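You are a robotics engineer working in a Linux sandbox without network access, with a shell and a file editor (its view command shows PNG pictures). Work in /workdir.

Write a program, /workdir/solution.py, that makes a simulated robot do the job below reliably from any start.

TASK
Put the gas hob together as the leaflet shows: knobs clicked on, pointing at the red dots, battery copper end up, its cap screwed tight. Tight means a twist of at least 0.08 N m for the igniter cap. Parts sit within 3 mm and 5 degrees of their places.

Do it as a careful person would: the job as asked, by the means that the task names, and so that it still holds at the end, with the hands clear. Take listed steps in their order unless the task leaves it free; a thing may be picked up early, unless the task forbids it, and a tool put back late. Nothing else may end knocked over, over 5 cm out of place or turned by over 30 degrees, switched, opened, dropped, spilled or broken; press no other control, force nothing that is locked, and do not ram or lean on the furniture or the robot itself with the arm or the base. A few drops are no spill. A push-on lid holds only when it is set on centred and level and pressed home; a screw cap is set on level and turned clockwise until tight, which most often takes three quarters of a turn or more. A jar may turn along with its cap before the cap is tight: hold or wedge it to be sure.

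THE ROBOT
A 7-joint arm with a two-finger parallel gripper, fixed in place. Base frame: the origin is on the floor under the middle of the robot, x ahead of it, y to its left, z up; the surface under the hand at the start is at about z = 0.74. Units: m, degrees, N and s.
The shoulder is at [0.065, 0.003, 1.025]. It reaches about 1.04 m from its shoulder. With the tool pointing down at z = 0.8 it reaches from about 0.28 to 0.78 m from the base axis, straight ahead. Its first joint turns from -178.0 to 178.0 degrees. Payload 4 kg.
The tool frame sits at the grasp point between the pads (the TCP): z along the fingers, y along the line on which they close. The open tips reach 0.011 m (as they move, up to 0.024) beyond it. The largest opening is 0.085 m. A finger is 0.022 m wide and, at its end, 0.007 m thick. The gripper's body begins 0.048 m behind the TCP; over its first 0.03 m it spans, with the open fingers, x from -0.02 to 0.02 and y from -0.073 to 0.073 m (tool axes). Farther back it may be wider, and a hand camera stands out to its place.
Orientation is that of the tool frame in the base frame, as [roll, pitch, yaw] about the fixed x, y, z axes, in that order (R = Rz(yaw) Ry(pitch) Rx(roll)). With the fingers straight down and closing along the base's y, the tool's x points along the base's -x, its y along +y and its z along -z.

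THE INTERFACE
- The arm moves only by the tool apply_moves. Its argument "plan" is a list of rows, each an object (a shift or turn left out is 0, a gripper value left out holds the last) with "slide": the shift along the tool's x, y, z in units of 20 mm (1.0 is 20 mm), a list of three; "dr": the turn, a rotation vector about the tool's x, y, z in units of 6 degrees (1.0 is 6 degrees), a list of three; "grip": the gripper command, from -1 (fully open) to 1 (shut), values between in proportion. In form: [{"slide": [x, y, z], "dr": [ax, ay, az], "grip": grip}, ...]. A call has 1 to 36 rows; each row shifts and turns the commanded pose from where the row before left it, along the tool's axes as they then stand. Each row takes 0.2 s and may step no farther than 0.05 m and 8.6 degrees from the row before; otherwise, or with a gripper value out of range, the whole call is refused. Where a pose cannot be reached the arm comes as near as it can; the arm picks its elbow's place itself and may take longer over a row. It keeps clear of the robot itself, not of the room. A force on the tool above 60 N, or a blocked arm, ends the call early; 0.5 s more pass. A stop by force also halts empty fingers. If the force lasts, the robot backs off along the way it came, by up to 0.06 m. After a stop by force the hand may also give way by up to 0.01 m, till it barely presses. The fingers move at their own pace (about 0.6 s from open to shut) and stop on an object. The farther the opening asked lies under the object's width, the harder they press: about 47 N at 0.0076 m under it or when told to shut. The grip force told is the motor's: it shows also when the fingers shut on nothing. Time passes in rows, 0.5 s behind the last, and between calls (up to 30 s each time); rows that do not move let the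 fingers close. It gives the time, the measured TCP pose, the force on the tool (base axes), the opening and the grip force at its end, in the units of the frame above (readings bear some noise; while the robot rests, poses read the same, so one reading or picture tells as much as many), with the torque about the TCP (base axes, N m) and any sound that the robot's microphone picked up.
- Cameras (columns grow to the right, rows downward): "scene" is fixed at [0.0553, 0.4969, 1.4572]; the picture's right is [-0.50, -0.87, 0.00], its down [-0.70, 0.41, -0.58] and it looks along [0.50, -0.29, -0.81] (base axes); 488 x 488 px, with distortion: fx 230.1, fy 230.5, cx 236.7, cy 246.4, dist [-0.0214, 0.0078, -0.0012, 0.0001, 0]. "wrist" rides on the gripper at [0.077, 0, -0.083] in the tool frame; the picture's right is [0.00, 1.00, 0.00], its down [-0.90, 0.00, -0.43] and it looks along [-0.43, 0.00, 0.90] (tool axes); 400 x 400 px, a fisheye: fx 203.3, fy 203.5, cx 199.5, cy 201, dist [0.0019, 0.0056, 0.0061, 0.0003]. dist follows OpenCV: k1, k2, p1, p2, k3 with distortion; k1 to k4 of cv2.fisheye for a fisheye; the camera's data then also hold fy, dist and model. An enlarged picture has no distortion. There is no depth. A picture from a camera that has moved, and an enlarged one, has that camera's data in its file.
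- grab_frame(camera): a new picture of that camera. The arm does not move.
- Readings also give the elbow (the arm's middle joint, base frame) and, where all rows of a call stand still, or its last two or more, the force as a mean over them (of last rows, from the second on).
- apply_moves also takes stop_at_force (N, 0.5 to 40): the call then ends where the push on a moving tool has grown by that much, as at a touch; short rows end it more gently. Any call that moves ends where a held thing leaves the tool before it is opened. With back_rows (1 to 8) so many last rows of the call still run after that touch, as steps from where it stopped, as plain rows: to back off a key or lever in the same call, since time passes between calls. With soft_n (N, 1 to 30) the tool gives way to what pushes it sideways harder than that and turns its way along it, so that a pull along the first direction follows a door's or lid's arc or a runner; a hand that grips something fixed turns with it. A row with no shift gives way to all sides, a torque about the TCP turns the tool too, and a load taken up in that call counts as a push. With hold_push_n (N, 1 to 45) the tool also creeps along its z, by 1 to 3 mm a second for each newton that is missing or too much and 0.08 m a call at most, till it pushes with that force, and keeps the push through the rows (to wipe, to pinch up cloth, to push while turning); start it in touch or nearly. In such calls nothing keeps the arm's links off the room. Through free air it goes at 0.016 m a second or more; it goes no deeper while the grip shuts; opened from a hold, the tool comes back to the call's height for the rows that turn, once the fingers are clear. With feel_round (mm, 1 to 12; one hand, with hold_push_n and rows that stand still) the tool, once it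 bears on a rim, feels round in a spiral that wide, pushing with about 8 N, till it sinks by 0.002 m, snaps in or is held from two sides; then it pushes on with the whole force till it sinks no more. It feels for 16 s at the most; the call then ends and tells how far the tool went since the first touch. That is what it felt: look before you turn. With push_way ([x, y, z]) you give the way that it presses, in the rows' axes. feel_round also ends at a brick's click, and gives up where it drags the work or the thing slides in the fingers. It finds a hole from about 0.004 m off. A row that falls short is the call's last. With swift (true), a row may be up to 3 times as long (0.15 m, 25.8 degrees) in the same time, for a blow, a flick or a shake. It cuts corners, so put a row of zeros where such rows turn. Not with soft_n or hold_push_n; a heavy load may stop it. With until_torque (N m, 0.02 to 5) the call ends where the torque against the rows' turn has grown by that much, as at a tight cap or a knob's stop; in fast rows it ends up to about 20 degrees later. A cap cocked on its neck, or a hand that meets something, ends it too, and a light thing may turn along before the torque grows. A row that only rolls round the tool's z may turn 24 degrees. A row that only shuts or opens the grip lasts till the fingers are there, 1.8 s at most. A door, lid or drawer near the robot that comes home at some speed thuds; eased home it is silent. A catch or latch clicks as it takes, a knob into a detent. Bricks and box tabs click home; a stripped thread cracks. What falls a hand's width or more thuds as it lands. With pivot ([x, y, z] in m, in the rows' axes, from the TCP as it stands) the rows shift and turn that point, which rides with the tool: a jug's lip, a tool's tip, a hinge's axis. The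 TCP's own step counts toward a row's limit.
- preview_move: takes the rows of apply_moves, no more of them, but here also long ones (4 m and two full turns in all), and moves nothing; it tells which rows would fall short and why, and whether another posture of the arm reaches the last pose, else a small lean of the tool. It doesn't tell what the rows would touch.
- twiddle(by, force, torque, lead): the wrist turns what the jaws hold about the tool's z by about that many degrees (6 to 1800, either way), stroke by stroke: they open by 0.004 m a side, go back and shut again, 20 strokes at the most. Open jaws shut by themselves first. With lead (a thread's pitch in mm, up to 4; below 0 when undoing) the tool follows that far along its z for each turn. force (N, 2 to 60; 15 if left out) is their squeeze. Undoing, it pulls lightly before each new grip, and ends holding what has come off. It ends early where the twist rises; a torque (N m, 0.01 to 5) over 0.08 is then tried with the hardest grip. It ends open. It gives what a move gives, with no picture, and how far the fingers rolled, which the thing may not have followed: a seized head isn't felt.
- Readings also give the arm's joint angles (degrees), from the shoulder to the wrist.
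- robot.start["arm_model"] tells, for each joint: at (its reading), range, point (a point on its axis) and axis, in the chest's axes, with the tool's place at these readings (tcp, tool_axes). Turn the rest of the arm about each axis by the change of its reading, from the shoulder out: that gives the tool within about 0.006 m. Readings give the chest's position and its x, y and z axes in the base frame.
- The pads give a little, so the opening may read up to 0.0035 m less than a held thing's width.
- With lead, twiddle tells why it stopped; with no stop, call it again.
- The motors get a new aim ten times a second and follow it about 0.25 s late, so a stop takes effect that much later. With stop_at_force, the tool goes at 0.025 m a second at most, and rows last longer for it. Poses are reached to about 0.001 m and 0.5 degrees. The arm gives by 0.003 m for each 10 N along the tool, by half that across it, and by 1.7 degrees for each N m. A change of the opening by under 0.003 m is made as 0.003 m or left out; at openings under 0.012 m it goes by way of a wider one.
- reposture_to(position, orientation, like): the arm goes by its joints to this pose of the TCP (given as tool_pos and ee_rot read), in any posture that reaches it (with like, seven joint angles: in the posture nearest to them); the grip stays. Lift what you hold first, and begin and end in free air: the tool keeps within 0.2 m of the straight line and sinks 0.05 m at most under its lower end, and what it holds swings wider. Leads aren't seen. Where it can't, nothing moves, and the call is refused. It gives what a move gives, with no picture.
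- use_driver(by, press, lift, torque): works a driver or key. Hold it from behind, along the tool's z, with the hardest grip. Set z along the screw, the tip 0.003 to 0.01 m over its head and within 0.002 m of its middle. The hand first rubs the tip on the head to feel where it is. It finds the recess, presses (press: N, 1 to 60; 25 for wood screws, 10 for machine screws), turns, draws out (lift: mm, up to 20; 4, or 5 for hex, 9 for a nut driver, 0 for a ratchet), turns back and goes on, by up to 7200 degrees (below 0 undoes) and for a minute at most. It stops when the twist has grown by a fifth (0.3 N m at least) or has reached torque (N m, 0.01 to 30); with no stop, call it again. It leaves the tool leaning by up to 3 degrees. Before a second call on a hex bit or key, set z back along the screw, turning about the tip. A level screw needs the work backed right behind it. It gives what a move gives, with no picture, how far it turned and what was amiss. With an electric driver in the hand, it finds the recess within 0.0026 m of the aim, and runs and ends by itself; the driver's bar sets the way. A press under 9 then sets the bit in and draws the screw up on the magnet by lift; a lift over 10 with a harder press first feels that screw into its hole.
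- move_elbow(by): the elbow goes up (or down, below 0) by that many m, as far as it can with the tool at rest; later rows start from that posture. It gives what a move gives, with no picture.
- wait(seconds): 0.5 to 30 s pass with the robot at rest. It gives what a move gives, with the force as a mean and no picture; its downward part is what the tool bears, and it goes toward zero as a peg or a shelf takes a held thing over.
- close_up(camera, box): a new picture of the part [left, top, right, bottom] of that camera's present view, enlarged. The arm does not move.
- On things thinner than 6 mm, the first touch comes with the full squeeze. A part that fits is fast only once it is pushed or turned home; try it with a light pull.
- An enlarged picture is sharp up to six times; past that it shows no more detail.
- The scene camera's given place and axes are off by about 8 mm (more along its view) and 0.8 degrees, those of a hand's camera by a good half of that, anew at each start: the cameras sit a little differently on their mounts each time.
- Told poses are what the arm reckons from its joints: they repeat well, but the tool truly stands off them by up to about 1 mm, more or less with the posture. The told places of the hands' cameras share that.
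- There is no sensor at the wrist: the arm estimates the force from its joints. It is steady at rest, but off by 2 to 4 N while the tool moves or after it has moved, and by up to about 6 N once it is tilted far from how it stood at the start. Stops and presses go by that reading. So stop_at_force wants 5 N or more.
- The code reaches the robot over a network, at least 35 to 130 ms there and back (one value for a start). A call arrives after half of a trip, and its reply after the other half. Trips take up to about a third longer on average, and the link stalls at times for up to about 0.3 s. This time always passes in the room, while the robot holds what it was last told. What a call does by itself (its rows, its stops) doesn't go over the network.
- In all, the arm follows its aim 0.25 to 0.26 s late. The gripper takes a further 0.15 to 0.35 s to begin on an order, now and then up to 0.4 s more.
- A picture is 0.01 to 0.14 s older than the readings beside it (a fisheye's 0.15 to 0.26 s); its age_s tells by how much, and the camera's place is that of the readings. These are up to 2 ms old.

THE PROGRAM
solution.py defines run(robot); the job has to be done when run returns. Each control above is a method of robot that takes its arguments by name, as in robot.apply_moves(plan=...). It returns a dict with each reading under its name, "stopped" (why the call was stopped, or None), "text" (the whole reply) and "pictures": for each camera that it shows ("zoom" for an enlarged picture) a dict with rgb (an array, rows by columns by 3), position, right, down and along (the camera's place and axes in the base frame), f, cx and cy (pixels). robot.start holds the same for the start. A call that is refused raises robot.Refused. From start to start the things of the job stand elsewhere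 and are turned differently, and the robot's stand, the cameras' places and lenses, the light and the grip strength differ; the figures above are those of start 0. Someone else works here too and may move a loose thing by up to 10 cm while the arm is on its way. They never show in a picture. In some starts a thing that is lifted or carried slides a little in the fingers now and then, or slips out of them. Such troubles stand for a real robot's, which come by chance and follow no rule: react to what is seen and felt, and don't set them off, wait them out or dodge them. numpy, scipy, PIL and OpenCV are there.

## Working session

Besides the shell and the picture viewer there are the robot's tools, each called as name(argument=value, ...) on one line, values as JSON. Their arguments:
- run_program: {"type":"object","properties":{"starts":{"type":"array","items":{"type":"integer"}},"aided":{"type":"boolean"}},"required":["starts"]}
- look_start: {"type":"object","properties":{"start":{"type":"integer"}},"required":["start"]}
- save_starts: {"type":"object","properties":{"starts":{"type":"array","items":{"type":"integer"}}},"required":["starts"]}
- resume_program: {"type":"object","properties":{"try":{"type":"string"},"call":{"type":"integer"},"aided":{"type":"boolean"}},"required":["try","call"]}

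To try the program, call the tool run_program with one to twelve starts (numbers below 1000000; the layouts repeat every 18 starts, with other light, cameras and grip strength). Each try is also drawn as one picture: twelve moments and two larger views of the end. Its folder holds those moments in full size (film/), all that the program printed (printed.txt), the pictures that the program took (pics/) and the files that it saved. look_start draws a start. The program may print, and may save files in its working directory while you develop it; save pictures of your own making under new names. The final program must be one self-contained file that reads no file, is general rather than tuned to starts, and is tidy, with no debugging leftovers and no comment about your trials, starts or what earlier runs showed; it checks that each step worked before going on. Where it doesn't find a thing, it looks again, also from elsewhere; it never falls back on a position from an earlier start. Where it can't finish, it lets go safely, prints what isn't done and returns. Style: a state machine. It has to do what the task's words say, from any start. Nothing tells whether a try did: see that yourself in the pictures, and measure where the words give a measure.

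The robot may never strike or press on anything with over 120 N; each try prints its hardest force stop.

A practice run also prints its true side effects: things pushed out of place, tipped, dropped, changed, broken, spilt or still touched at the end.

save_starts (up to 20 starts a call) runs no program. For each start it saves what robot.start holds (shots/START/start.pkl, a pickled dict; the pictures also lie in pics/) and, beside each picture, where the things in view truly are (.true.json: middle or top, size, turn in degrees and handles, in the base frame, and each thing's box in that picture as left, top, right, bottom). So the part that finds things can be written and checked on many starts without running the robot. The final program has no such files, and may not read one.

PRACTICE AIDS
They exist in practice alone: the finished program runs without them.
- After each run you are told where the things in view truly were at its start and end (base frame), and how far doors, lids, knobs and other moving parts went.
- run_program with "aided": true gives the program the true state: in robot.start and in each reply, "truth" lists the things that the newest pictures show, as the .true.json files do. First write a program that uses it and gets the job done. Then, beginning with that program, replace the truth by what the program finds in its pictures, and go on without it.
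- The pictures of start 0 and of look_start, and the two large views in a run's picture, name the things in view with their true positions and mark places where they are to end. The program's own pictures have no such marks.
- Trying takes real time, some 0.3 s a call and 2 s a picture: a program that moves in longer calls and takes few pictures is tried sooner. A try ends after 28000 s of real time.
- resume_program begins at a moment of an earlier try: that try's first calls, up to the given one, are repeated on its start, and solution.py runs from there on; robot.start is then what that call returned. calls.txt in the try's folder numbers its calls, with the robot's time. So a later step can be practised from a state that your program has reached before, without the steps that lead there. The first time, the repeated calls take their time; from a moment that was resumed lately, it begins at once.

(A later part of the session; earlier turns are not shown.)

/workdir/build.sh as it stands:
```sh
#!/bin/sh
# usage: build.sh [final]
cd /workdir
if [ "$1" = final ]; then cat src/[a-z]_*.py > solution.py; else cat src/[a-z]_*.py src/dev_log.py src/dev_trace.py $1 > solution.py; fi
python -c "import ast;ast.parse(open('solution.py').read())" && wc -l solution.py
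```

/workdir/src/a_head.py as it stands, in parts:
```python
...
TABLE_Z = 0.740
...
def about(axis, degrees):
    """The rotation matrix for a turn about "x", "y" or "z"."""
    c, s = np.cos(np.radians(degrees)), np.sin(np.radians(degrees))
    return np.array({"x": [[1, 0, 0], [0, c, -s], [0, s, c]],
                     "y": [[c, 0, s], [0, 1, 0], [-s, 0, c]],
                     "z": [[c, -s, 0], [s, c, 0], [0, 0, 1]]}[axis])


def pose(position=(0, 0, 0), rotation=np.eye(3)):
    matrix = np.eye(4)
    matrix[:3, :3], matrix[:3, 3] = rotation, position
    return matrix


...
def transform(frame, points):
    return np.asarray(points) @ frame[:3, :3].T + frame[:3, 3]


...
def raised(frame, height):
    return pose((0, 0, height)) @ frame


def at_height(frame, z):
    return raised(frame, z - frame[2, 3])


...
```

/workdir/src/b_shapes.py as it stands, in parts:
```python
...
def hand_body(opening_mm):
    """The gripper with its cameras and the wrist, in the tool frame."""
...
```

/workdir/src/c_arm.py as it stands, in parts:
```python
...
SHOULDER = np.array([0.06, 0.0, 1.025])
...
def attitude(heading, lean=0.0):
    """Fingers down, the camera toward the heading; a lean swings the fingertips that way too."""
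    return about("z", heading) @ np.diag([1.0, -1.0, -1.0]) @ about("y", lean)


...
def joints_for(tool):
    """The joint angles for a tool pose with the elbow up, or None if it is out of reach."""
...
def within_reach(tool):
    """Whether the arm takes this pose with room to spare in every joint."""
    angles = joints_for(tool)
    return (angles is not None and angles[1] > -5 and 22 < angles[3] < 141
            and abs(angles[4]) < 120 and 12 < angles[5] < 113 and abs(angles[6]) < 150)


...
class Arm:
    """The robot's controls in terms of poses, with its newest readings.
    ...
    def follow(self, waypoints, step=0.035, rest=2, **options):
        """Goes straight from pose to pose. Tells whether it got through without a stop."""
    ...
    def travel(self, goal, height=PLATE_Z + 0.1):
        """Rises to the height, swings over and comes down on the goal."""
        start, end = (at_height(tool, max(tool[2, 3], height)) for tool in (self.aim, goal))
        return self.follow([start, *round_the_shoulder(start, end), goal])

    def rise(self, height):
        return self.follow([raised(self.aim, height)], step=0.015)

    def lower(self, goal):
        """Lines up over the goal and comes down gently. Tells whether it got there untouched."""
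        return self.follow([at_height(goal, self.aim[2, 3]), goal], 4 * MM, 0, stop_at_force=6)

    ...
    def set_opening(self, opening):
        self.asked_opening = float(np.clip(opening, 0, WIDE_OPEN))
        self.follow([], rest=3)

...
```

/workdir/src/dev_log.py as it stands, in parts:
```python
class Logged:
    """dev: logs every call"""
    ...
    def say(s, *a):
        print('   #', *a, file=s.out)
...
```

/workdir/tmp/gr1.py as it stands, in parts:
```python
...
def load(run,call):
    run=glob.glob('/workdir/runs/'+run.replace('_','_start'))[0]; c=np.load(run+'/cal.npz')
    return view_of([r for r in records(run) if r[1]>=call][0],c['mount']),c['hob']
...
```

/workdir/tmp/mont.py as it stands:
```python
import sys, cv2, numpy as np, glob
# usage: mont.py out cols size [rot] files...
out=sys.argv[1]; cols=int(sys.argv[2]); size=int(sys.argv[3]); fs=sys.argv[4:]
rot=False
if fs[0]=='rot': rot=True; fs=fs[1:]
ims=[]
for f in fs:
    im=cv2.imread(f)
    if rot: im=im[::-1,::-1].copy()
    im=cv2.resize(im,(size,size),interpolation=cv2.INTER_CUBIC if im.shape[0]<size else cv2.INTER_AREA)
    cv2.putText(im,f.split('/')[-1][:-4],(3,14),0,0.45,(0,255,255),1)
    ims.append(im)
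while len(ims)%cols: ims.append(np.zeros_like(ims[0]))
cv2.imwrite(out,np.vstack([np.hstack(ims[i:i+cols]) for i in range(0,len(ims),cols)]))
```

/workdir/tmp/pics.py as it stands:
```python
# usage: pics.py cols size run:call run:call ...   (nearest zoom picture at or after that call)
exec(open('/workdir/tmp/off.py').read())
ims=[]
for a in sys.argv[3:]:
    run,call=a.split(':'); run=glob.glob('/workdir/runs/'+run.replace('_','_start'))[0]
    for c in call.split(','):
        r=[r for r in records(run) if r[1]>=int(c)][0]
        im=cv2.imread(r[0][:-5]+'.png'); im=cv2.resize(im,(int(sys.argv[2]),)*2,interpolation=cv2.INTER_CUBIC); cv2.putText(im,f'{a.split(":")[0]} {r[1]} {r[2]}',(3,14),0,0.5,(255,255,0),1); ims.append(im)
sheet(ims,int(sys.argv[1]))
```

```bash
cd /workdir; sed -n '/^262 /,/^272 /p' runs/018_start6/log.txt | cut -c1-260; echo; sed -n '/^214 /,/^224 /p' runs/018_start12/log.txt | cut -c1-260;  python tmp/pics.py 3 500 018_12:215,223,345 018_0:268 018_2:137 018_12:70
```

```text
262 apply plan=20 t691.5 [597.3, 269.8, 1080.3] [-179.6, -21.9, 26.3] F [0.7, 1.4, -0.7] M [-0.06, -0.17, 0.34] w 47.2 g 0.1 q [21, 25, -8, 73, 4, 61, -3]  
263 close_up {'box': [90, 16, 306, 231]}
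   # choose -> PLAN 1.1s 
   # plan -> APPROACH 0.1s ==== grate at [0.805, 0.376, 0.74] fitting True pinch w6 yaw0 lean 30 cost 8.7
264 apply plan=15 t697.0 [776.8, 374.0, 838.9] [179.9, -30.0, 3.3] F [-0.9, 1.6, -1.9] M [-0.15, -0.49, 0.1] w 30.4 g 0.1 q [35, 63, 7, 47, 12, 44, -37]  
265 close_up {'box': [76, 95, 319, 337]}
   # approach fit s0.95 v0.56 d [0.1, 0.3, 0.0] r [0.0, 0.0, 0.1]
   # approach -> GRIP 0.1s 
266 apply plan=14 stop_at_force=6 t700.5 [776.8, 374.5, 787.6] [179.9, -30.0, 3.3] F [0.1, 1.6, 0.5] M [-0.24, -0.09, 0.03] w 30.4 g 0.0 q [36, 67, 8, 49, 12, 39, -39]  
267 apply plan=3 t702.3 [776.8, 374.4, 787.8] [179.9, -30.0, 3.3] F [-0.1, 1.5, 0.5] M [-0.21, -0.29, 0.0] w 6.0 g 38.2 q [36, 67, 8, 49, 12, 39, -39]  
   # grip -> CARRY 0.0s 
268 apply plan=6 t704.6 [765.2, 365.6, 835.9] [177.3, -25.5, 4.4] F [-0.2, 0.8, -8.7] M [-0.13, -0.14, 0.3] w 6.0 g 38.4 q [35, 64, 7, 43, 11, 52, -34] stopped in row 6: the arm was blocked; the commanded pose is [('stops so far', '1')]
   # carry -> RECOVER 0.0s 
269 apply plan=6 t706.5 [778.1, 377.2, 927.5] [-179.4, -31.4, 2.9] F [0.3, 0.8, -5.2] M [-0.11, 0.0, 0.14] w 6.0 g 38.1 q [35, 58, 7, 42, 11, 53, -35]  [('stops so far', '1')]
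270 apply plan=36 stop_at_force=6 t714.6 [776.5, 373.6, 787.6] [179.7, -30.0, 3.3] F [-0.3, 1.8, -5.3] M [-0.03, -0.44, -0.05] w 6.0 g 38.6 q [36, 67, 9, 49, 11, 39, -38] stopped in row 36: the force on the tool changed by as much  [('stops so far', '1')]
271 apply plan=3 t716.1 [776.6, 373.5, 787.7] [179.7, -30.0, 3.3] F [-0.5, 1.4, -0.6] M [-0.23, -0.29, 0.08] w 30.0 g 0.1 q [36, 67, 9, 49, 11, 39, -38]  [('stops so far', '1')]
272 apply plan=11 t718.9 [777.0, 373.8, 910.4] [179.7, -30.0, 3.3] F [-0.4, 1.2, -1.9] M [-0.23, -0.46, 0.1] w 30.0 g 0.1 q [35, 59, 7, 42, 10, 53, -34]  [('stops so far', '1')]

214 close_up {'box': [134, 89, 262, 218]}
   # choose -> PLAN 1.5s 
   # plan -> APPROACH 0.1s ==== knob at [0.376, 0.371, 0.74] fitting True pinch w31.4 yaw90 lean 0 cost 3.9
215 apply plan=14 t598.4 [377.1, 371.0, 829.6] [-179.8, -0.1, -13.3] F [-0.2, 2.1, 2.4] M [-0.34, 0.04, 0.15] w 47.2 g 0.0 q [55, 38, 8, 96, -7, 46, -56]  
216 close_up {'box': [152, 150, 246, 244]}
   # approach fit s0.91 v1.00 d [-0.5, 0.6, 0.0] r [0.0, 0.0, 0.3]
   # approach -> GRIP 0.1s 
217 apply plan=16 stop_at_force=6 t602.2 [376.1, 371.6, 772.2] [-179.9, 0.0, -13.3] F [0.9, 2.8, 3.3] M [-0.5, 0.2, 0.26] w 47.2 g 0.0 q [54, 44, 7, 98, -8, 39, -56]  
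218 apply plan=3 t603.8 [376.1, 371.8, 772.5] [-179.8, -0.1, -13.3] F [0.9, 2.8, 3.3] M [-0.49, 0.2, 0.26] w 32.0 g 48.7 q [54, 44, 7, 98, -8, 39, -56]  
   # grip -> CARRY 0.0s 
219 apply plan=6 t605.5 [377.1, 371.7, 892.4] [-179.9, -0.2, -13.3] F [-0.4, 2.3, 1.3] M [-0.48, 0.04, -0.12] w 21.1 g 0.0 q [55, 33, 9, 92, -6, 56, -58] stopped in row 6: the held thing left the tool; the commande 
   # carry -> RECOVER 0.0s 
220 apply plan=3 t607.2 [376.7, 371.3, 892.5] [180.0, -0.1, -13.3] F [-0.2, 2.3, 1.8] M [-0.52, 0.03, -0.03] w 47.7 g 0.1 q [55, 33, 9, 92, -6, 56, -58]  
221 apply plan=4 t608.6 [376.5, 371.8, 911.4] [180.0, -0.1, -13.3] F [0.2, 2.3, 2.4] M [-0.43, 0.17, -0.06] w 47.7 g 0.0 q [56, 31, 9, 90, -6, 59, -58]  
222 apply plan=13 t611.8 [357.0, 348.8, 1080.8] [180.0, -8.5, 49.6] F [-0.3, 3.4, 2.2] M [-0.69, 0.03, -0.07] w 47.7 g 0.0 q [48, 14, -2, 84, 1, 73, 0]  
223 close_up {'box': [114, 70, 282, 238]}
   # recover -> CHOOSE 1.5s [('grate', 0.713, 0.481, 0.74, 1.0), ('grate', 0.677, -0.417, 0.74, 0.99), ('trivet', 0.342, -0.53, 0.74, 0.92), ('knob', 0.405, 0.499, 0.74, 0.91), ('knob', 0.304, 0.401, 0.74, 0.78)]
224 apply plan=7 t615.4 [288.8, 375.6, 1079.8] [-180.0, -7.6, 58.6] F [-1.1, 3.3, 1.6] M [-0.58, -0.31, 0.2] w 47.7 g 0.0 q [53, 12, -7, 87, 2, 73, -1]  
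```

View /workdir/tmp/m.png

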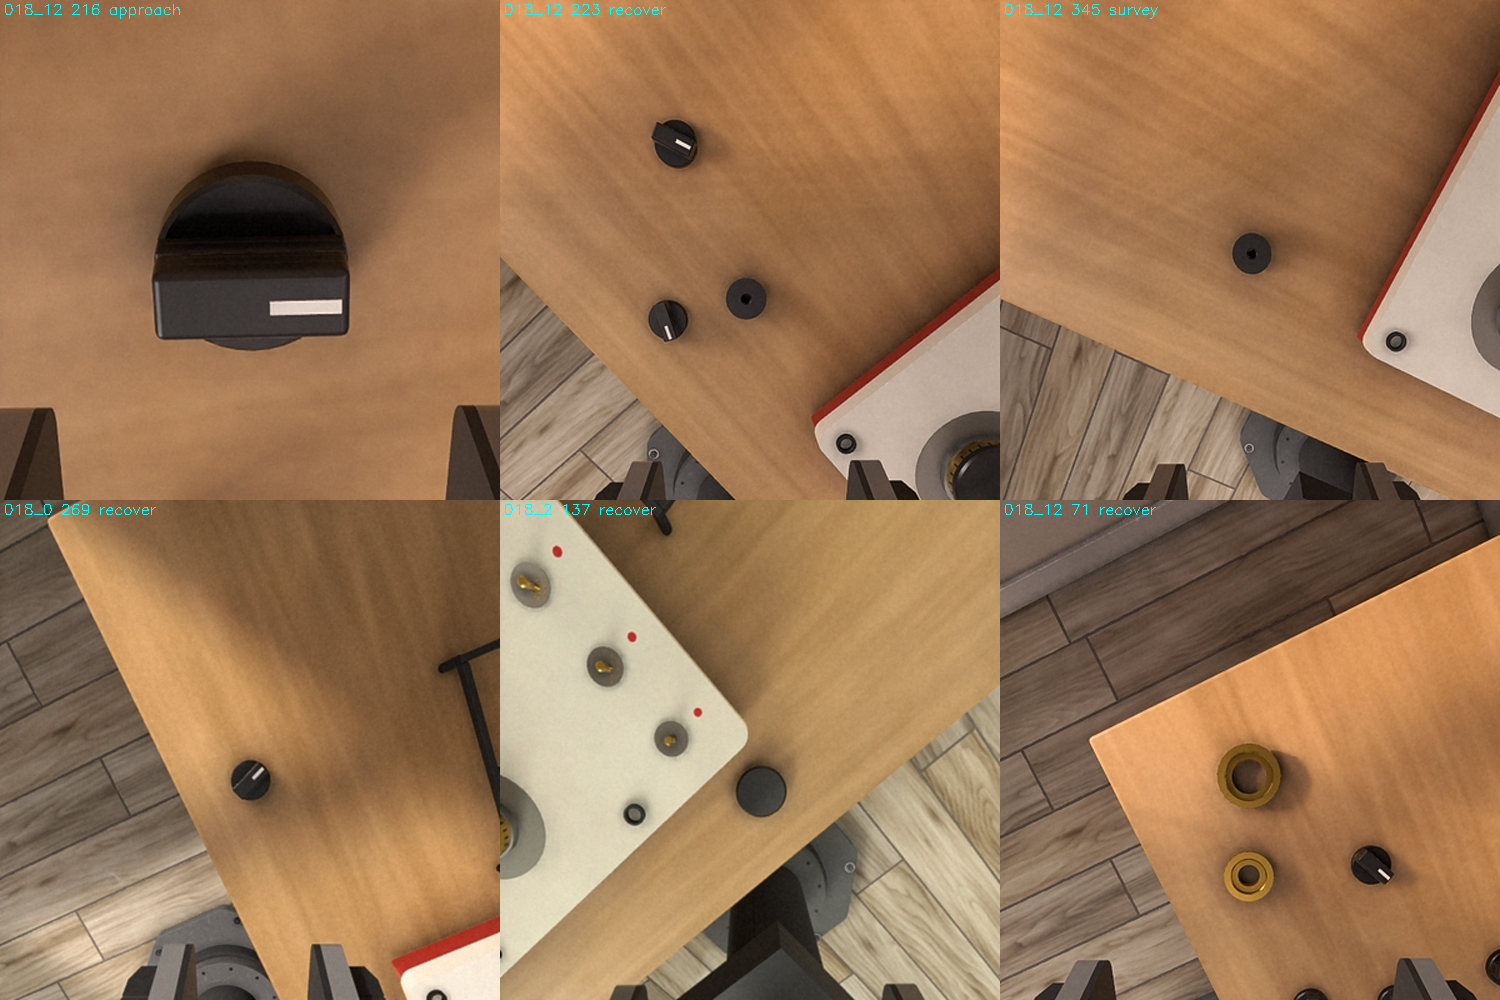

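```bash
cd /workdir
cat > tmp/e1.py <<'EOF'

def run(robot):
    global _LOG
    _LOG = Logged(robot)
    arm = Arm(_LOG); arm.asked_opening = 0
    p0 = arm.aim
    for step in (0.004, 0.007, 0.01):
        ok = arm.follow([raised(p0, 0.12)], step=step, rest=0)
        _LOG.say(step, ok)
        arm.follow([raised(p0, 0.12)], step=0.004)
        arm.follow([raised(p0, 0.01)], step=0.01)
        arm.lower(raised(p0, -0.002))
    arm.set_opening(0.05); arm.rise(0.2)
    for lean in (-40, -50, -60, -70, 55, 65, 75):
        x, y = 0.45, 0.42
        h = 90 if lean < 0 else -90
        tool = pose((x, y, 0.95), attitude(h - (20 if lean < 0 else 20), lean))
        _LOG.say(lean, within_reach(tool), joints_for(tool))
        arm.travel(tool, 0.95)
        arm.follow([at_height(tool, 0.85)])
        arm.lower(at_height(tool, 0.74))
        _LOG.say('touch', lean, round((arm.pose[2, 3] - TABLE_Z) * 1000, 1), 'model clearance', round((transform(arm.pose, hand_body(50).edges)[:, 2].min() - TABLE_Z) * 1000, 1))
        robot.close_up(camera='scene', box=[60, 130, 220, 290])
        arm.follow([tool])
EOF
./build.sh tmp/e1.py; grep -n "^26[5-9]" runs/018_start6/calls.txt | cut -c1-150
```

```text
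1330 solution.py
265:265 697.1 s close_up
266:266 700.5 s apply_moves
267:267 702.3 s apply_moves
268:268 704.6 s apply_moves
269:269 706.5 s apply_moves
```

resume_program(try="018_start6", call=267)

```text
start 6: the program ran to its end; ended at 781 s after 49 calls; force stops 0; side effects: none; picture: runs/019_start6/film.png
truly, at the start (base frame, m): large burner crown middle [0.358, 0.338, 0.749], turned 4.0 degrees; large burner cap middle [0.445, -0.41, 0.747], turned -90.0 degrees; medium burner crown middle [0.333, 0.237, 0.749], turned -133.0 degrees; medium burner cap middle [0.451, -0.312, 0.747], turned -84.0 degrees; small burner crown middle [0.54, 0.339, 0.749], turned -167.0 degrees; small burner cap middle [0.342, -0.214, 0.747], turned -78.0 degrees; medium burner crown middle [0.419, 0.632, 0.749], turned -125.0 degrees; medium burner cap middle [0.355, -0.416, 0.747], turned -60.0 degrees; pan grate middle [0.806, 0.377, 0.761], turned -87.0 degrees; pan grate middle [0.644, -0.419, 0.761], turned -92.0 degrees; coffee pot trivet middle [0.371, -0.611, 0.746], turned 104.0 degrees; igniter battery middle [0.544, -0.665, 0.765], turned -6.0 degrees; hob knob middle [0.357, 0.504, 0.751], turned -16.0 degrees; hob knob middle [0.345, 0.446, 0.751], turned 178.0 degrees; hob knob middle [0.43, 0.559, 0.751], turned 8.0 degrees; hob knob middle [0.596, 0.498, 0.751], turned -144.0 degrees
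truly, at the end (base frame, m): large burner crown middle [0.478, 0.145, 0.821], turned -26.0 degrees; large burner cap middle [0.478, 0.144, 0.832], turned -45.0 degrees; medium burner crown middle [0.623, 0.145, 0.821], turned -162.0 degrees; medium burner cap middle [0.624, 0.145, 0.832], turned -10.0 degrees; small burner crown middle [0.477, -0.055, 0.821], turned 164.0 degrees; small burner cap middle [0.478, -0.055, 0.832], turned -63.0 degrees; medium burner crown middle [0.622, -0.055, 0.821], turned 173.0 degrees; medium burner cap middle [0.623, -0.055, 0.832], turned 0.0 degrees; pan grate middle [0.807, 0.377, 0.761], turned -87.0 degrees; pan grate middle [0.644, -0.419, 0.761], turned -92.0 degrees; coffee pot trivet middle [0.371, -0.611, 0.746], turned 104.0 degrees; hob knob middle [0.489, -0.205, 0.824], turned -90.0 degrees; hob knob middle [0.55, -0.205, 0.824], turned -90.0 degrees; hob knob middle [0.428, -0.205, 0.824], turned -90.0 degrees; hob knob middle [0.611, -0.205, 0.824], turned -90.0 degrees; igniter cap middle [0.672, -0.205, 0.828], turned 24.0 degrees
```

```bash
cd /workdir; cut -c1-230 runs/019_start6/log.txt | grep -v close_up | sed 's/ M \[[^]]*\]//'
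```

```text
1 apply plan=30 t708.9 [775.1, 374.6, 908.2] [-179.9, -30.0, 3.2] F [0.1, 1.9, -8.0] w 6.0 g 38.1 q [35, 59, 7, 43, 11, 52, -34]  
   # 0.004 True
2 apply plan=3 t710.8 [776.2, 374.0, 909.1] [180.0, -30.0, 3.2] F [-0.4, 1.5, -8.4] w 6.0 g 38.0 q [35, 59, 7, 42, 11, 53, -34]  
3 apply plan=14 t714.9 [777.5, 374.7, 800.2] [180.0, -30.0, 3.2] F [0.5, 1.4, -7.4] w 6.0 g 37.9 q [36, 66, 8, 48, 11, 40, -38]  
4 apply plan=5 stop_at_force=6 t717.2 [776.9, 374.7, 787.7] [-179.9, -30.2, 3.2] F [-0.3, 0.5, -2.0] w 6.0 g 38.4 q [36, 67, 8, 49, 12, 39, -38]  
5 apply plan=18 t721.4 [777.4, 374.6, 905.0] [-179.9, -30.0, 3.2] F [0.1, 1.6, -8.7] w 6.0 g 38.4 q [35, 60, 7, 42, 10, 52, -34]  
   # 0.007 True
6 apply plan=3 t722.5 [777.3, 374.5, 906.2] [-180.0, -30.0, 3.2] F [-0.1, 1.2, -9.0] w 6.0 g 38.7 q [35, 60, 7, 42, 10, 53, -34]  
7 apply plan=13 t726.5 [776.4, 374.1, 797.2] [-180.0, -30.0, 3.2] F [0.3, 1.2, -8.6] w 6.0 g 38.4 q [36, 66, 9, 49, 11, 40, -38]  
8 apply plan=4 stop_at_force=6 t727.8 [777.4, 374.8, 787.7] [-179.9, -30.3, 3.2] F [-1.5, 1.9, -4.7] w 6.0 g 38.0 q [36, 67, 9, 49, 11, 39, -38]  
9 apply plan=13 t731.0 [775.4, 373.9, 895.1] [179.2, -29.2, 3.7] F [0.2, 3.0, -8.3] w 6.0 g 38.2 q [35, 60, 8, 42, 10, 53, -34]  
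   # 0.01 False
10 apply plan=6 t732.8 [778.7, 375.4, 920.1] [-179.6, -30.5, 3.0] F [-0.1, 1.4, -8.7] w 6.0 g 38.1 q [35, 59, 7, 41, 10, 54, -34]  
11 apply plan=15 t736.3 [776.7, 374.2, 796.0] [179.9, -30.0, 3.3] F [0.2, 1.2, -7.0] w 6.0 g 38.7 q [36, 66, 9, 49, 11, 40, -38]  
12 apply plan=4 stop_at_force=6 t737.7 [777.3, 374.7, 787.6] [179.9, -30.2, 3.2] F [-0.4, 1.8, -5.3] w 6.0 g 38.6 q [36, 67, 9, 49, 11, 39, -38]  
13 apply plan=3 t740.2 [777.3, 374.8, 785.6] [-179.9, -30.4, 3.1] F [-0.2, 1.4, 0.0] w 49.6 g 0.0 q [36, 67, 9, 49, 11, 38, -38]  
14 apply plan=16 t744.0 [776.6, 373.8, 986.2] [-179.9, -30.3, 3.1] F [0.6, 1.1, -2.1] w 49.6 g 0.0 q [35, 57, 7, 32, 9, 64, -31]  
   # -40 False None
15 apply plan=19 t745.6 [710.8, 361.8, 982.9] [-179.8, -11.5, 8.4] F [0.3, 0.6, 0.4] w 49.6 g 0.0 q [31, 68, 3, 2, 2, 99, -21]  [('out of reach, approa', 'row 4 (row 4: joint 4 at its end (1 is at the shoulde
16 apply plan=12 t748.2 [674.3, 368.2, 964.6] [176.7, -5.5, 16.5] F [1.9, 0.1, -0.6] w 49.6 g 0.0 q [33, 69, 10, 2, -6, 104, -15]  [('out of reach, approa', 'row 2 (row 2: joint 4 at its end (1 is at the shoul
17 apply plan=36 stop_at_force=6 t751.4 [639.3, 372.5, 962.5] [174.8, -0.2, 23.3] F [0.5, 1.0, -1.2] w 49.6 g 0.1 q [35, 70, 29, 1, -23, 110, -10]  [('out of reach, approa', 'row 10 (row 10: joint 4 at its en
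   # touch -40 222.5 model clearance 198.9
18 apply plan=10 t752.7 [631.1, 374.1, 961.8] [174.5, 1.1, 25.1] F [1.2, 0.8, -0.4] w 49.6 g 0.1 q [36, 69, 29, 2, -23, 111, -8]  [('out of reach, approa', 'row 1 (row 1: joint 4 at its end (1 is at the shoul
   # -50 False None
19 apply plan=14 t754.0 [627.8, 372.5, 961.2] [175.5, 1.9, 25.5] F [0.8, 0.7, -1.0] w 49.6 g 0.1 q [36, 69, 29, 3, -24, 111, -7]  [('out of reach, approa', 'row 2 (row 2: joint 4 at its end (1 is at the shou
20 apply plan=10 t755.0 [623.0, 372.9, 958.7] [175.3, 2.9, 26.4] F [0.7, 1.4, 0.1] w 49.6 g 0.0 q [36, 69, 30, 2, -25, 112, -7]  [('out of reach, approa', 'row 1 (row 1: joint 4 at its end (1 is at the should
21 apply plan=36 stop_at_force=6 t757.5 [597.9, 376.9, 955.1] [173.8, 6.8, 30.9] F [0.3, 0.4, -0.1] w 49.6 g 0.0 q [38, 70, 44, 1, -38, 116, -4]  [('out of reach, approa', 'row 8 (row 8: joint 4, 6 at its end 
   # touch -50 215.1 model clearance 190.1
22 apply plan=9 t758.4 [598.1, 376.6, 955.5] [174.0, 6.8, 30.9] F [0.8, 0.8, -0.3] w 49.6 g 0.1 q [38, 70, 44, 1, -38, 116, -4]  [('out of reach, approa', 'row 1 (row 1: joint 4, 6 at its end (1 is at the shou
   # -60 False None
23 apply plan=14 t759.4 [598.1, 376.6, 955.4] [174.0, 6.8, 30.9] F [0.7, 0.9, -0.1] w 49.6 g 0.0 q [38, 70, 44, 1, -38, 116, -4]  [('out of reach, approa', 'row 2 (row 2: joint 4, 6 at its end (1 is at the sho
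24 apply plan=10 t760.1 [598.1, 376.6, 955.4] [174.0, 6.8, 30.9] F [0.8, 0.8, -0.1] w 49.6 g 0.0 q [38, 70, 44, 1, -38, 116, -4]  [('out of reach, approa', 'row 1 (row 1: joint 4, 6 at its end (1 is at the sh
25 apply plan=36 stop_at_force=6 t761.5 [592.9, 376.6, 954.5] [173.7, 7.8, 32.2] F [0.8, 0.3, -0.2] w 49.6 g 0.1 q [39, 70, 47, 2, -40, 117, -2]  [('out of reach, approa', 'row 2 (row 2: joint 4, 6 at its end 
   # touch -60 214.5 model clearance 189.3
26 apply plan=10 t762.6 [589.8, 376.2, 953.8] [173.7, 8.5, 32.6] F [0.3, -0.1, 0.7] w 49.6 g 0.1 q [39, 70, 47, 2, -40, 117, -2]  [('out of reach, approa', 'row 1 (row 1: joint 4, 6 at its end (1 is at the sho
   # -70 False None
27 apply plan=15 t763.5 [588.3, 376.3, 953.8] [174.2, 8.6, 32.7] F [0.3, 0.4, 1.3] w 49.6 g 0.1 q [39, 70, 46, 3, -40, 117, -1]  [('out of reach, approa', 'row 2 (row 2: joint 4, 6 at its end (1 is at the sho
28 apply plan=11 t764.6 [585.7, 375.8, 952.0] [174.1, 9.3, 33.1] F [0.8, 0.2, -0.4] w 49.6 g 0.2 q [39, 70, 45, 2, -39, 118, -1]  [('out of reach, approa', 'row 1 (row 1: joint 4, 6 at its end (1 is at the sh
29 apply plan=36 stop_at_force=6 t765.6 [585.0, 375.7, 952.9] [174.1, 9.4, 33.1] F [0.1, 0.2, 0.3] w 49.6 g 0.0 q [39, 70, 45, 2, -38, 118, -1]  [('out of reach, approa', 'row 1 (row 1: joint 4, 6 at its end 
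   # touch -70 212.9 model clearance 187.7
30 apply plan=11 t766.4 [585.1, 375.4, 952.0] [174.1, 9.4, 33.1] F [0.3, 0.3, 0.0] w 49.6 g 0.1 q [39, 70, 45, 2, -38, 118, -1]  [('out of reach, approa', 'row 1 (row 1: joint 4, 6 at its end (1 is at the sho
   # 55 False None
31 apply plan=27 t771.9 [471.5, 396.8, 950.1] [-179.8, -54.7, -71.1] F [-3.1, 0.4, 0.2] w 49.6 g 0.1 q [71, 75, 54, 23, -1, 117, -110]  [('out of reach, approa', 'row 19 (row 19: joint 6 at its end (1 is at th
32 apply plan=7 t772.7 [470.4, 396.3, 948.1] [-179.8, -54.7, -71.6] F [-3.2, 1.0, 0.6] w 49.6 g 0.0 q [71, 75, 54, 22, -2, 118, -111]  [('out of reach, approa', 'row 1 (row 1: joint 6 at its end (1 is at the
33 apply plan=36 stop_at_force=6 t773.5 [470.1, 395.3, 948.1] [-179.8, -54.6, -71.6] F [-3.2, 1.1, -0.2] w 49.6 g 0.1 q [70, 75, 50, 23, 2, 117, -112]  [('out of reach, approa', 'row 1 (row 1: joint 6 at its
   # touch 55 208.1 model clearance 187.1
34 apply plan=7 t774.3 [469.1, 395.0, 948.2] [-179.0, -54.4, -72.7] F [-3.0, 1.6, 0.0] w 49.6 g 0.1 q [71, 74, 50, 24, 2, 117, -112]  [('out of reach, approa', 'row 1 (row 1: joint 6 at its end (1 is at the 
   # 65 False None
35 apply plan=10 t775.4 [468.5, 393.9, 949.5] [-179.0, -54.4, -73.3] F [-2.8, 0.6, -0.4] w 49.6 g 0.0 q [70, 74, 50, 23, 2, 118, -113]  [('out of reach, approa', 'row 2 (row 2: joint 6 at its end (1 is at th
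36 apply plan=7 t776.2 [467.8, 393.4, 948.1] [-179.0, -54.4, -73.2] F [-3.2, 0.8, 0.3] w 49.6 g 0.1 q [71, 74, 50, 24, 2, 117, -113]  [('out of reach, approa', 'row 1 (row 1: joint 6 at its end (1 is at the 
37 apply plan=36 stop_at_force=6 t776.9 [467.4, 392.6, 947.8] [-179.0, -54.4, -73.7] F [-2.7, 1.2, 0.6] w 49.6 g 0.1 q [70, 74, 50, 24, 2, 118, -113]  [('out of reach, approa', 'row 1 (row 1: joint 6 at its e
   # touch 65 207.8 model clearance 186.5
38 apply plan=7 t777.8 [466.4, 391.7, 946.9] [-179.0, -54.5, -73.7] F [-3.1, 0.7, 0.7] w 49.6 g 0.1 q [71, 74, 50, 24, 2, 117, -113]  [('out of reach, approa', 'row 1 (row 1: joint 6 at its end (1 is at the s
   # 75 False None
39 apply plan=10 t778.7 [466.1, 391.0, 950.3] [-178.2, -54.2, -74.9] F [-3.1, 1.5, 1.0] w 49.6 g 0.0 q [71, 74, 50, 25, 2, 117, -114]  [('out of reach, approa', 'row 2 (row 2: joint 6 at its end (1 is at the
40 apply plan=8 t779.5 [465.2, 390.1, 948.6] [-178.3, -54.2, -74.8] F [-2.8, 1.1, 0.7] w 49.6 g 0.2 q [71, 74, 50, 26, 2, 117, -114]  [('out of reach, approa', 'row 1 (row 1: joint 6 at its end (1 is at the 
41 apply plan=36 stop_at_force=6 t780.4 [464.5, 389.2, 948.6] [-177.8, -54.7, -75.7] F [-2.5, 2.0, 0.3] w 49.6 g 0.1 q [71, 74, 50, 25, 2, 117, -114]  [('out of reach, approa', 'row 1 (row 1: joint 6 at its 
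   # touch 75 208.6 model clearance 187.0
42 apply plan=8 t781.2 [464.3, 388.3, 948.0] [-177.9, -54.7, -75.6] F [-2.6, 1.6, 0.7] w 49.6 g 0.1 q [71, 74, 50, 26, 2, 117, -114]  [('out of reach, approa', 'row 1 (row 1: joint 6 at its end (1 is at the 
```

```bash
cd /workdir; cat > tmp/r1.py <<'EOF'
exec(open('/workdir/tmp/off.py').read())
for zs in ((0.765,0.80),(0.765,0.86)):
  print(zs)
  for r in (0.3,0.35,0.4,0.45,0.5,0.55,0.6):
    row=[]
    for h in (0,30,45,60,75,90,105,120):
        ok=[l for l in range(-75,76,5) if all(within_reach(pose((0.06+r,0,z),attitude(h,l))) for z in zs)]
        row.append(f'{min(ok):4d}..{max(ok):3d}' if ok else '    -    ')
    print(r,' '.join(row))
print(hand_body(50).middle*1000)
EOF
python tmp/r1.py | head -16; python - <<'EOF'
import pickle
s=pickle.load(open('/workdir/shots/0/start.pkl','rb'))
print([j['range'] for j in s['arm_model']['joints']] if 'joints' in s['arm_model'] else s['arm_model'])
EOF
```

```text
(0.765, 0.8)
0.3  -75..  0  -75..  0  -75.. 75  -75..  0  -75.. 15  -75.. 15  -75.. 15  -75.. 10
0.35  -65..  0  -70..  5  -75.. 15  -75.. 20  -75.. 20  -75.. 25  -75.. 20  -75.. 15
0.4  -55..  5  -60.. 20  -70.. 20  -75.. 25  -75.. 30  -75.. 30  -75.. 30  -75.. 20
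0.45  -45.. 10  -50.. 25  -60.. 25  -70.. 30  -75.. 35  -75.. 40  -75.. 40  -75.. 30
0.5  -40.. 15  -45.. 30  -50.. 35  -65.. 40  -75.. 45  -75.. 60  -75.. 75  -75.. 65
0.55  -30.. 15  -35.. 35  -40.. 40  -55.. 45  -70.. 60  -75.. 75  -75.. 70  -75.. 55
0.6  -20.. 20  -25.. 40  -30.. 45  -40.. 55  -55.. 75  -75.. 75  -75.. 55  -75.. 40
(0.765, 0.86)
0.3  -70..  0  -75..  0  -75..  0  -75..  0  -75.. 15  -75.. 15  -75.. 15  -75.. 10
0.35  -60..  0  -65..  5  -75.. 15  -75.. 20  -75.. 20  -75.. 25  -75.. 20  -75.. 15
0.4  -50..  5  -55.. 20  -65.. 20  -75.. 25  -75.. 30  -75.. 30  -75.. 30  -75.. 20
0.45  -45.. 10  -50.. 25  -55.. 25  -70.. 30  -75.. 35  -75.. 40  -75.. 40  -75.. 30
0.5  -35.. 15  -40.. 30  -50.. 35  -60.. 40  -75.. 45  -75.. 60  -75.. 75  -75.. 60
0.55  -30.. 15  -30.. 35  -40.. 40  -50.. 45  -70.. 60  -75.. 75  -75.. 70  -75.. 50
0.6  -20.. 20  -20.. 40  -25.. 45  -35.. 55  -55.. 75  -75.. 75  -75.. 55  -75.. 35
{'at': [119.88, -42.34, 78.84, 85.88, 42.38, 100.48, 144.56], 'range': [[-175.0, 175.0], [-126.0, 126.0], [-175.0, 175.0], [2.0, 145.0], [-175.0, 175.0], [-117.0, 117.0], [-175.0, 175.0]], 'point': [[0.06, 0.0, -0.1284], [0.0647, 0.0027, 0.0], [0.1408, -0.117, 0.1555], [0.208, -0.2365, 0.3152], [0.3717, -0.1144, 0.3576], [0.4565, -0.054, 0.377], [0.4568, -0.0541, 0.2095]], 'axis': [[0.0, 0.0, 1.0], [-0.8671, -0.4982, 0.0], [-0.3355, 0.584, -0.7392], [-0.5291, 0.5324, 0.6608], [-0.8015, -0.5693, -0.1831], [-0.5787, 0.8155, -0.0025], [-0.0024, 0.0013, 1.0]], 'slides': [False, False, False, False, False, False, False], 'tcp': [0.4571, -0.0542, 0.0675], 'tool_axes': [[-1.0, 0.0014, -0.0024], [0.0014, 1.0, -0.0013], [0.0024, -0.0013, -1.0]]}
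```

```bash
cd /workdir; cat > tmp/e1.py <<'EOF'

def run(robot):
    global _LOG
    _LOG = Logged(robot)
    arm = Arm(_LOG); arm.asked_opening = 0.05
    b = 42; x, y, _ = SHOULDER + about('z', b) @ [0.56, 0, 0]
    for lean in (-45, -52, -60, -70, 58, 66, 74):
        h = b + 95 if lean < 0 else b - 95
        tool = pose((x, y, 0.86), attitude(h, lean))
        _LOG.say(lean, within_reach(tool), joints_for(tool))
        if lean in (-45, 58):
            arm.travel(pose((x, y, 0.92), attitude(h, 0)))
        arm.travel(tool, 0.86)
        arm.lower(at_height(tool, 0.73))
        e = hand_body(50).edges; z = transform(arm.pose, e)[:, 2]
        _LOG.say('touch', lean, round((arm.pose[2, 3] - TABLE_Z) * 1000, 1), 'model clearance', round((z.min() - TABLE_Z) * 1000, 1), e[z.argmin()] * 1000)
        robot.close_up(camera='scene', box=[100, 130, 260, 290])
        arm.follow([tool])
EOF
./build.sh tmp/e1.py
```

```text
1324 solution.py
```

resume_program(try="018_start9", call=287)

```text
start 9: the program ran to its end; ended at 849 s after 31 calls; force stops 0; side effects: none; picture: runs/020_start9/film.png
truly, at the start (base frame, m): large burner crown middle [0.33, 0.255, 0.749], turned -43.0 degrees; large burner cap middle [0.444, -0.457, 0.747], turned -92.0 degrees; medium burner crown middle [0.427, 0.582, 0.749], turned -166.0 degrees; medium burner cap middle [0.452, -0.349, 0.747], turned -95.0 degrees; small burner crown middle [0.403, 0.501, 0.749], turned 81.0 degrees; small burner cap middle [0.326, -0.287, 0.747], turned -100.0 degrees; medium burner crown middle [0.437, 0.259, 0.749], turned -35.0 degrees; medium burner cap middle [0.355, -0.447, 0.747], turned -113.0 degrees; pan grate middle [0.684, 0.325, 0.761], turned -89.0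 degrees; pan grate middle [0.68, -0.455, 0.761], turned -71.0 degrees; coffee pot trivet middle [0.41, -0.585, 0.746], turned 3.0 degrees; igniter battery middle [0.539, -0.655, 0.765], turned 130.0 degrees; hob knob middle [0.388, 0.421, 0.751], turned -165.0 degrees; hob knob middle [0.485, 0.449, 0.751], turned -130.0 degrees; hob knob middle [0.536, 0.582, 0.751], turned 5.0 degrees; hob knob middle [0.498, 0.521, 0.751], turned 125.0 degrees
truly, at the end (base frame, m): large burner crown middle [0.477, 0.095, 0.821], turned -73.0 degrees; large burner cap middle [0.478, 0.095, 0.832], turned -32.0 degrees; medium burner crown middle [0.623, -0.105, 0.821], turned 119.0 degrees; medium burner cap middle [0.623, 0.095, 0.832], turned -4.0 degrees; small burner crown middle [0.477, -0.105, 0.821], turned 6.0 degrees; small burner cap middle [0.477, -0.105, 0.832], turned -85.0 degrees; medium burner crown middle [0.623, 0.096, 0.821], turned -85.0 degrees; medium burner cap middle [0.624, -0.106, 0.832], turned -68.0 degrees; pan grate middle [0.551, 0.095, 0.831], turned -90.0 degrees; pan grate middle [0.551, -0.105, 0.831], turned -90.0 degrees; coffee pot trivet middle [0.477, -0.105, 0.85], turned 29.0 degrees; hob knob middle [0.611, -0.255, 0.824], turned -90.0 degrees; hob knob middle [0.55, -0.255, 0.824], turned -89.0 degrees; hob knob middle [0.428, -0.255, 0.824], turned -91.0 degrees; hob knob middle [0.489, -0.255, 0.824], turned -90.0 degrees; igniter cap middle [0.672, -0.255, 0.828], turned 96.0 degrees
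```

```bash
cd /workdir; cut -c1-200 runs/020_start9/log.txt | grep -E "#|stop_at|reach" | sed 's/ M \[[^]]*\]//'; python tmp/mont.py tmp/m.png 4 400 runs/020_start9/pics/*zoom.png
```

```text
   # -45 True [63.9516 53.4568  0.     75.2883 44.8249 73.6353 51.0369]
3 apply plan=34 stop_at_force=6 t782.3 [477.0, 375.0, 763.0] [179.9, 45.0, 137.1] F [0.8, -0.2, 0.7] w 50.0 g 0.3 q [62, 63, -4, 76, 51, 69, 42] stopped in row 28: the force on 
   # touch -45 23.0 model clearance 0.5 [ 11.     -30.25    20.7385]
   # -52 True [66.2743 56.8568  0.     73.7384 49.4356 78.2814 47.0562]
6 apply plan=34 stop_at_force=6 t791.9 [475.9, 375.0, 761.7] [-179.9, 52.1, 136.8] F [1.0, -0.1, 2.2] w 50.0 g 0.0 q [65, 67, -2, 72, 52, 74, 40] stopped in row 28: the force on
   # touch -52 21.7 model clearance -11.2 [100.   12.8 -75. ]
   # -60 True [68.4535 61.1478  0.     71.5925 54.1596 83.8744 43.4307]
9 apply plan=34 stop_at_force=6 t800.9 [476.7, 374.2, 773.5] [179.9, 60.0, 137.2] F [1.4, -0.7, 2.3] w 50.0 g 0.1 q [69, 70, 1, 70, 55, 79, 38] stopped in row 25: the force on t
   # touch -60 33.5 model clearance -15.6 [100.  -12.8 -75. ]
   # -70 True [70.4533 66.984   0.     68.3856 59.5669 91.1085 40.1366]
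12 apply plan=34 stop_at_force=6 t809.0 [475.6, 375.0, 794.4] [-179.9, 69.6, 137.2] F [-0.8, -0.2, 0.1] w 50.0 g 0.0 q [72, 74, 4, 66, 56, 86, 38] stopped in row 20: the force o
   # touch -70 54.4 model clearance -13.2 [100.   12.8 -75. ]
   # 58 True [  66.1605   64.87      0.       60.0004   47.8207   92.0663 -134.1986]
14 apply plan=34 t812.7 [475.6, 375.1, 911.1] [-180.0, 70.5, 111.3] F [1.1, 1.7, 2.0] w 50.0 g 0.1 q [70, 80, 27, 26, 31, 117, 62]  [('out of reach, approa', 'row 6 (row 6: join
15 apply plan=36 t813.8 [475.7, 375.3, 911.1] [179.9, 70.5, 110.8] F [1.8, 1.9, 1.2] w 50.0 g 0.1 q [71, 81, 35, 25, 25, 117, 64]  [('out of reach, approa', 'row 2 (row 2: joint 
16 apply plan=36 stop_at_force=6 t821.5 [476.3, 375.5, 856.3] [179.9, -57.6, -53.0] F [-2.1, 0.8, 2.7] w 50.0 g 0.1 q [93, 87, 86, 62, -27, 84, -89]  
17 apply plan=32 stop_at_force=6 t827.6 [476.5, 374.5, 761.0] [-179.9, -57.9, -53.2] F [1.1, -0.6, 2.9] w 50.0 g 0.1 q [92, 95, 82, 59, -32, 81, -96] stopped in row 27: the forc
   # touch 58 21.0 model clearance 0.6 [-11.      30.25    20.7385]
   # 66 True [  67.7236   69.7374    0.       56.2867   52.4609   97.9474 -135.4127]
20 apply plan=34 stop_at_force=6 t837.6 [476.3, 375.0, 759.0] [-179.8, -66.2, -53.3] F [-0.9, -0.8, 0.6] w 50.0 g 0.1 q [91, 100, 84, 53, -28, 86, -100] stopped in row 29: the 
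   # touch 66 19.0 model clearance -1.8 [-58.      16.6667 -80.    ]
   # 74 True [  68.8315   74.826     0.       52.3303   57.2209  103.744  -135.8064]
23 apply plan=34 stop_at_force=6 t846.9 [475.7, 374.8, 768.3] [-179.9, -73.8, -53.0] F [2.3, 0.3, 1.1] w 50.0 g 0.0 q [91, 102, 85, 48, -23, 91, -103] stopped in row 26: the for
   # touch 74 28.3 model clearance -5.1 [-58.      16.6667 -80.    ]
```

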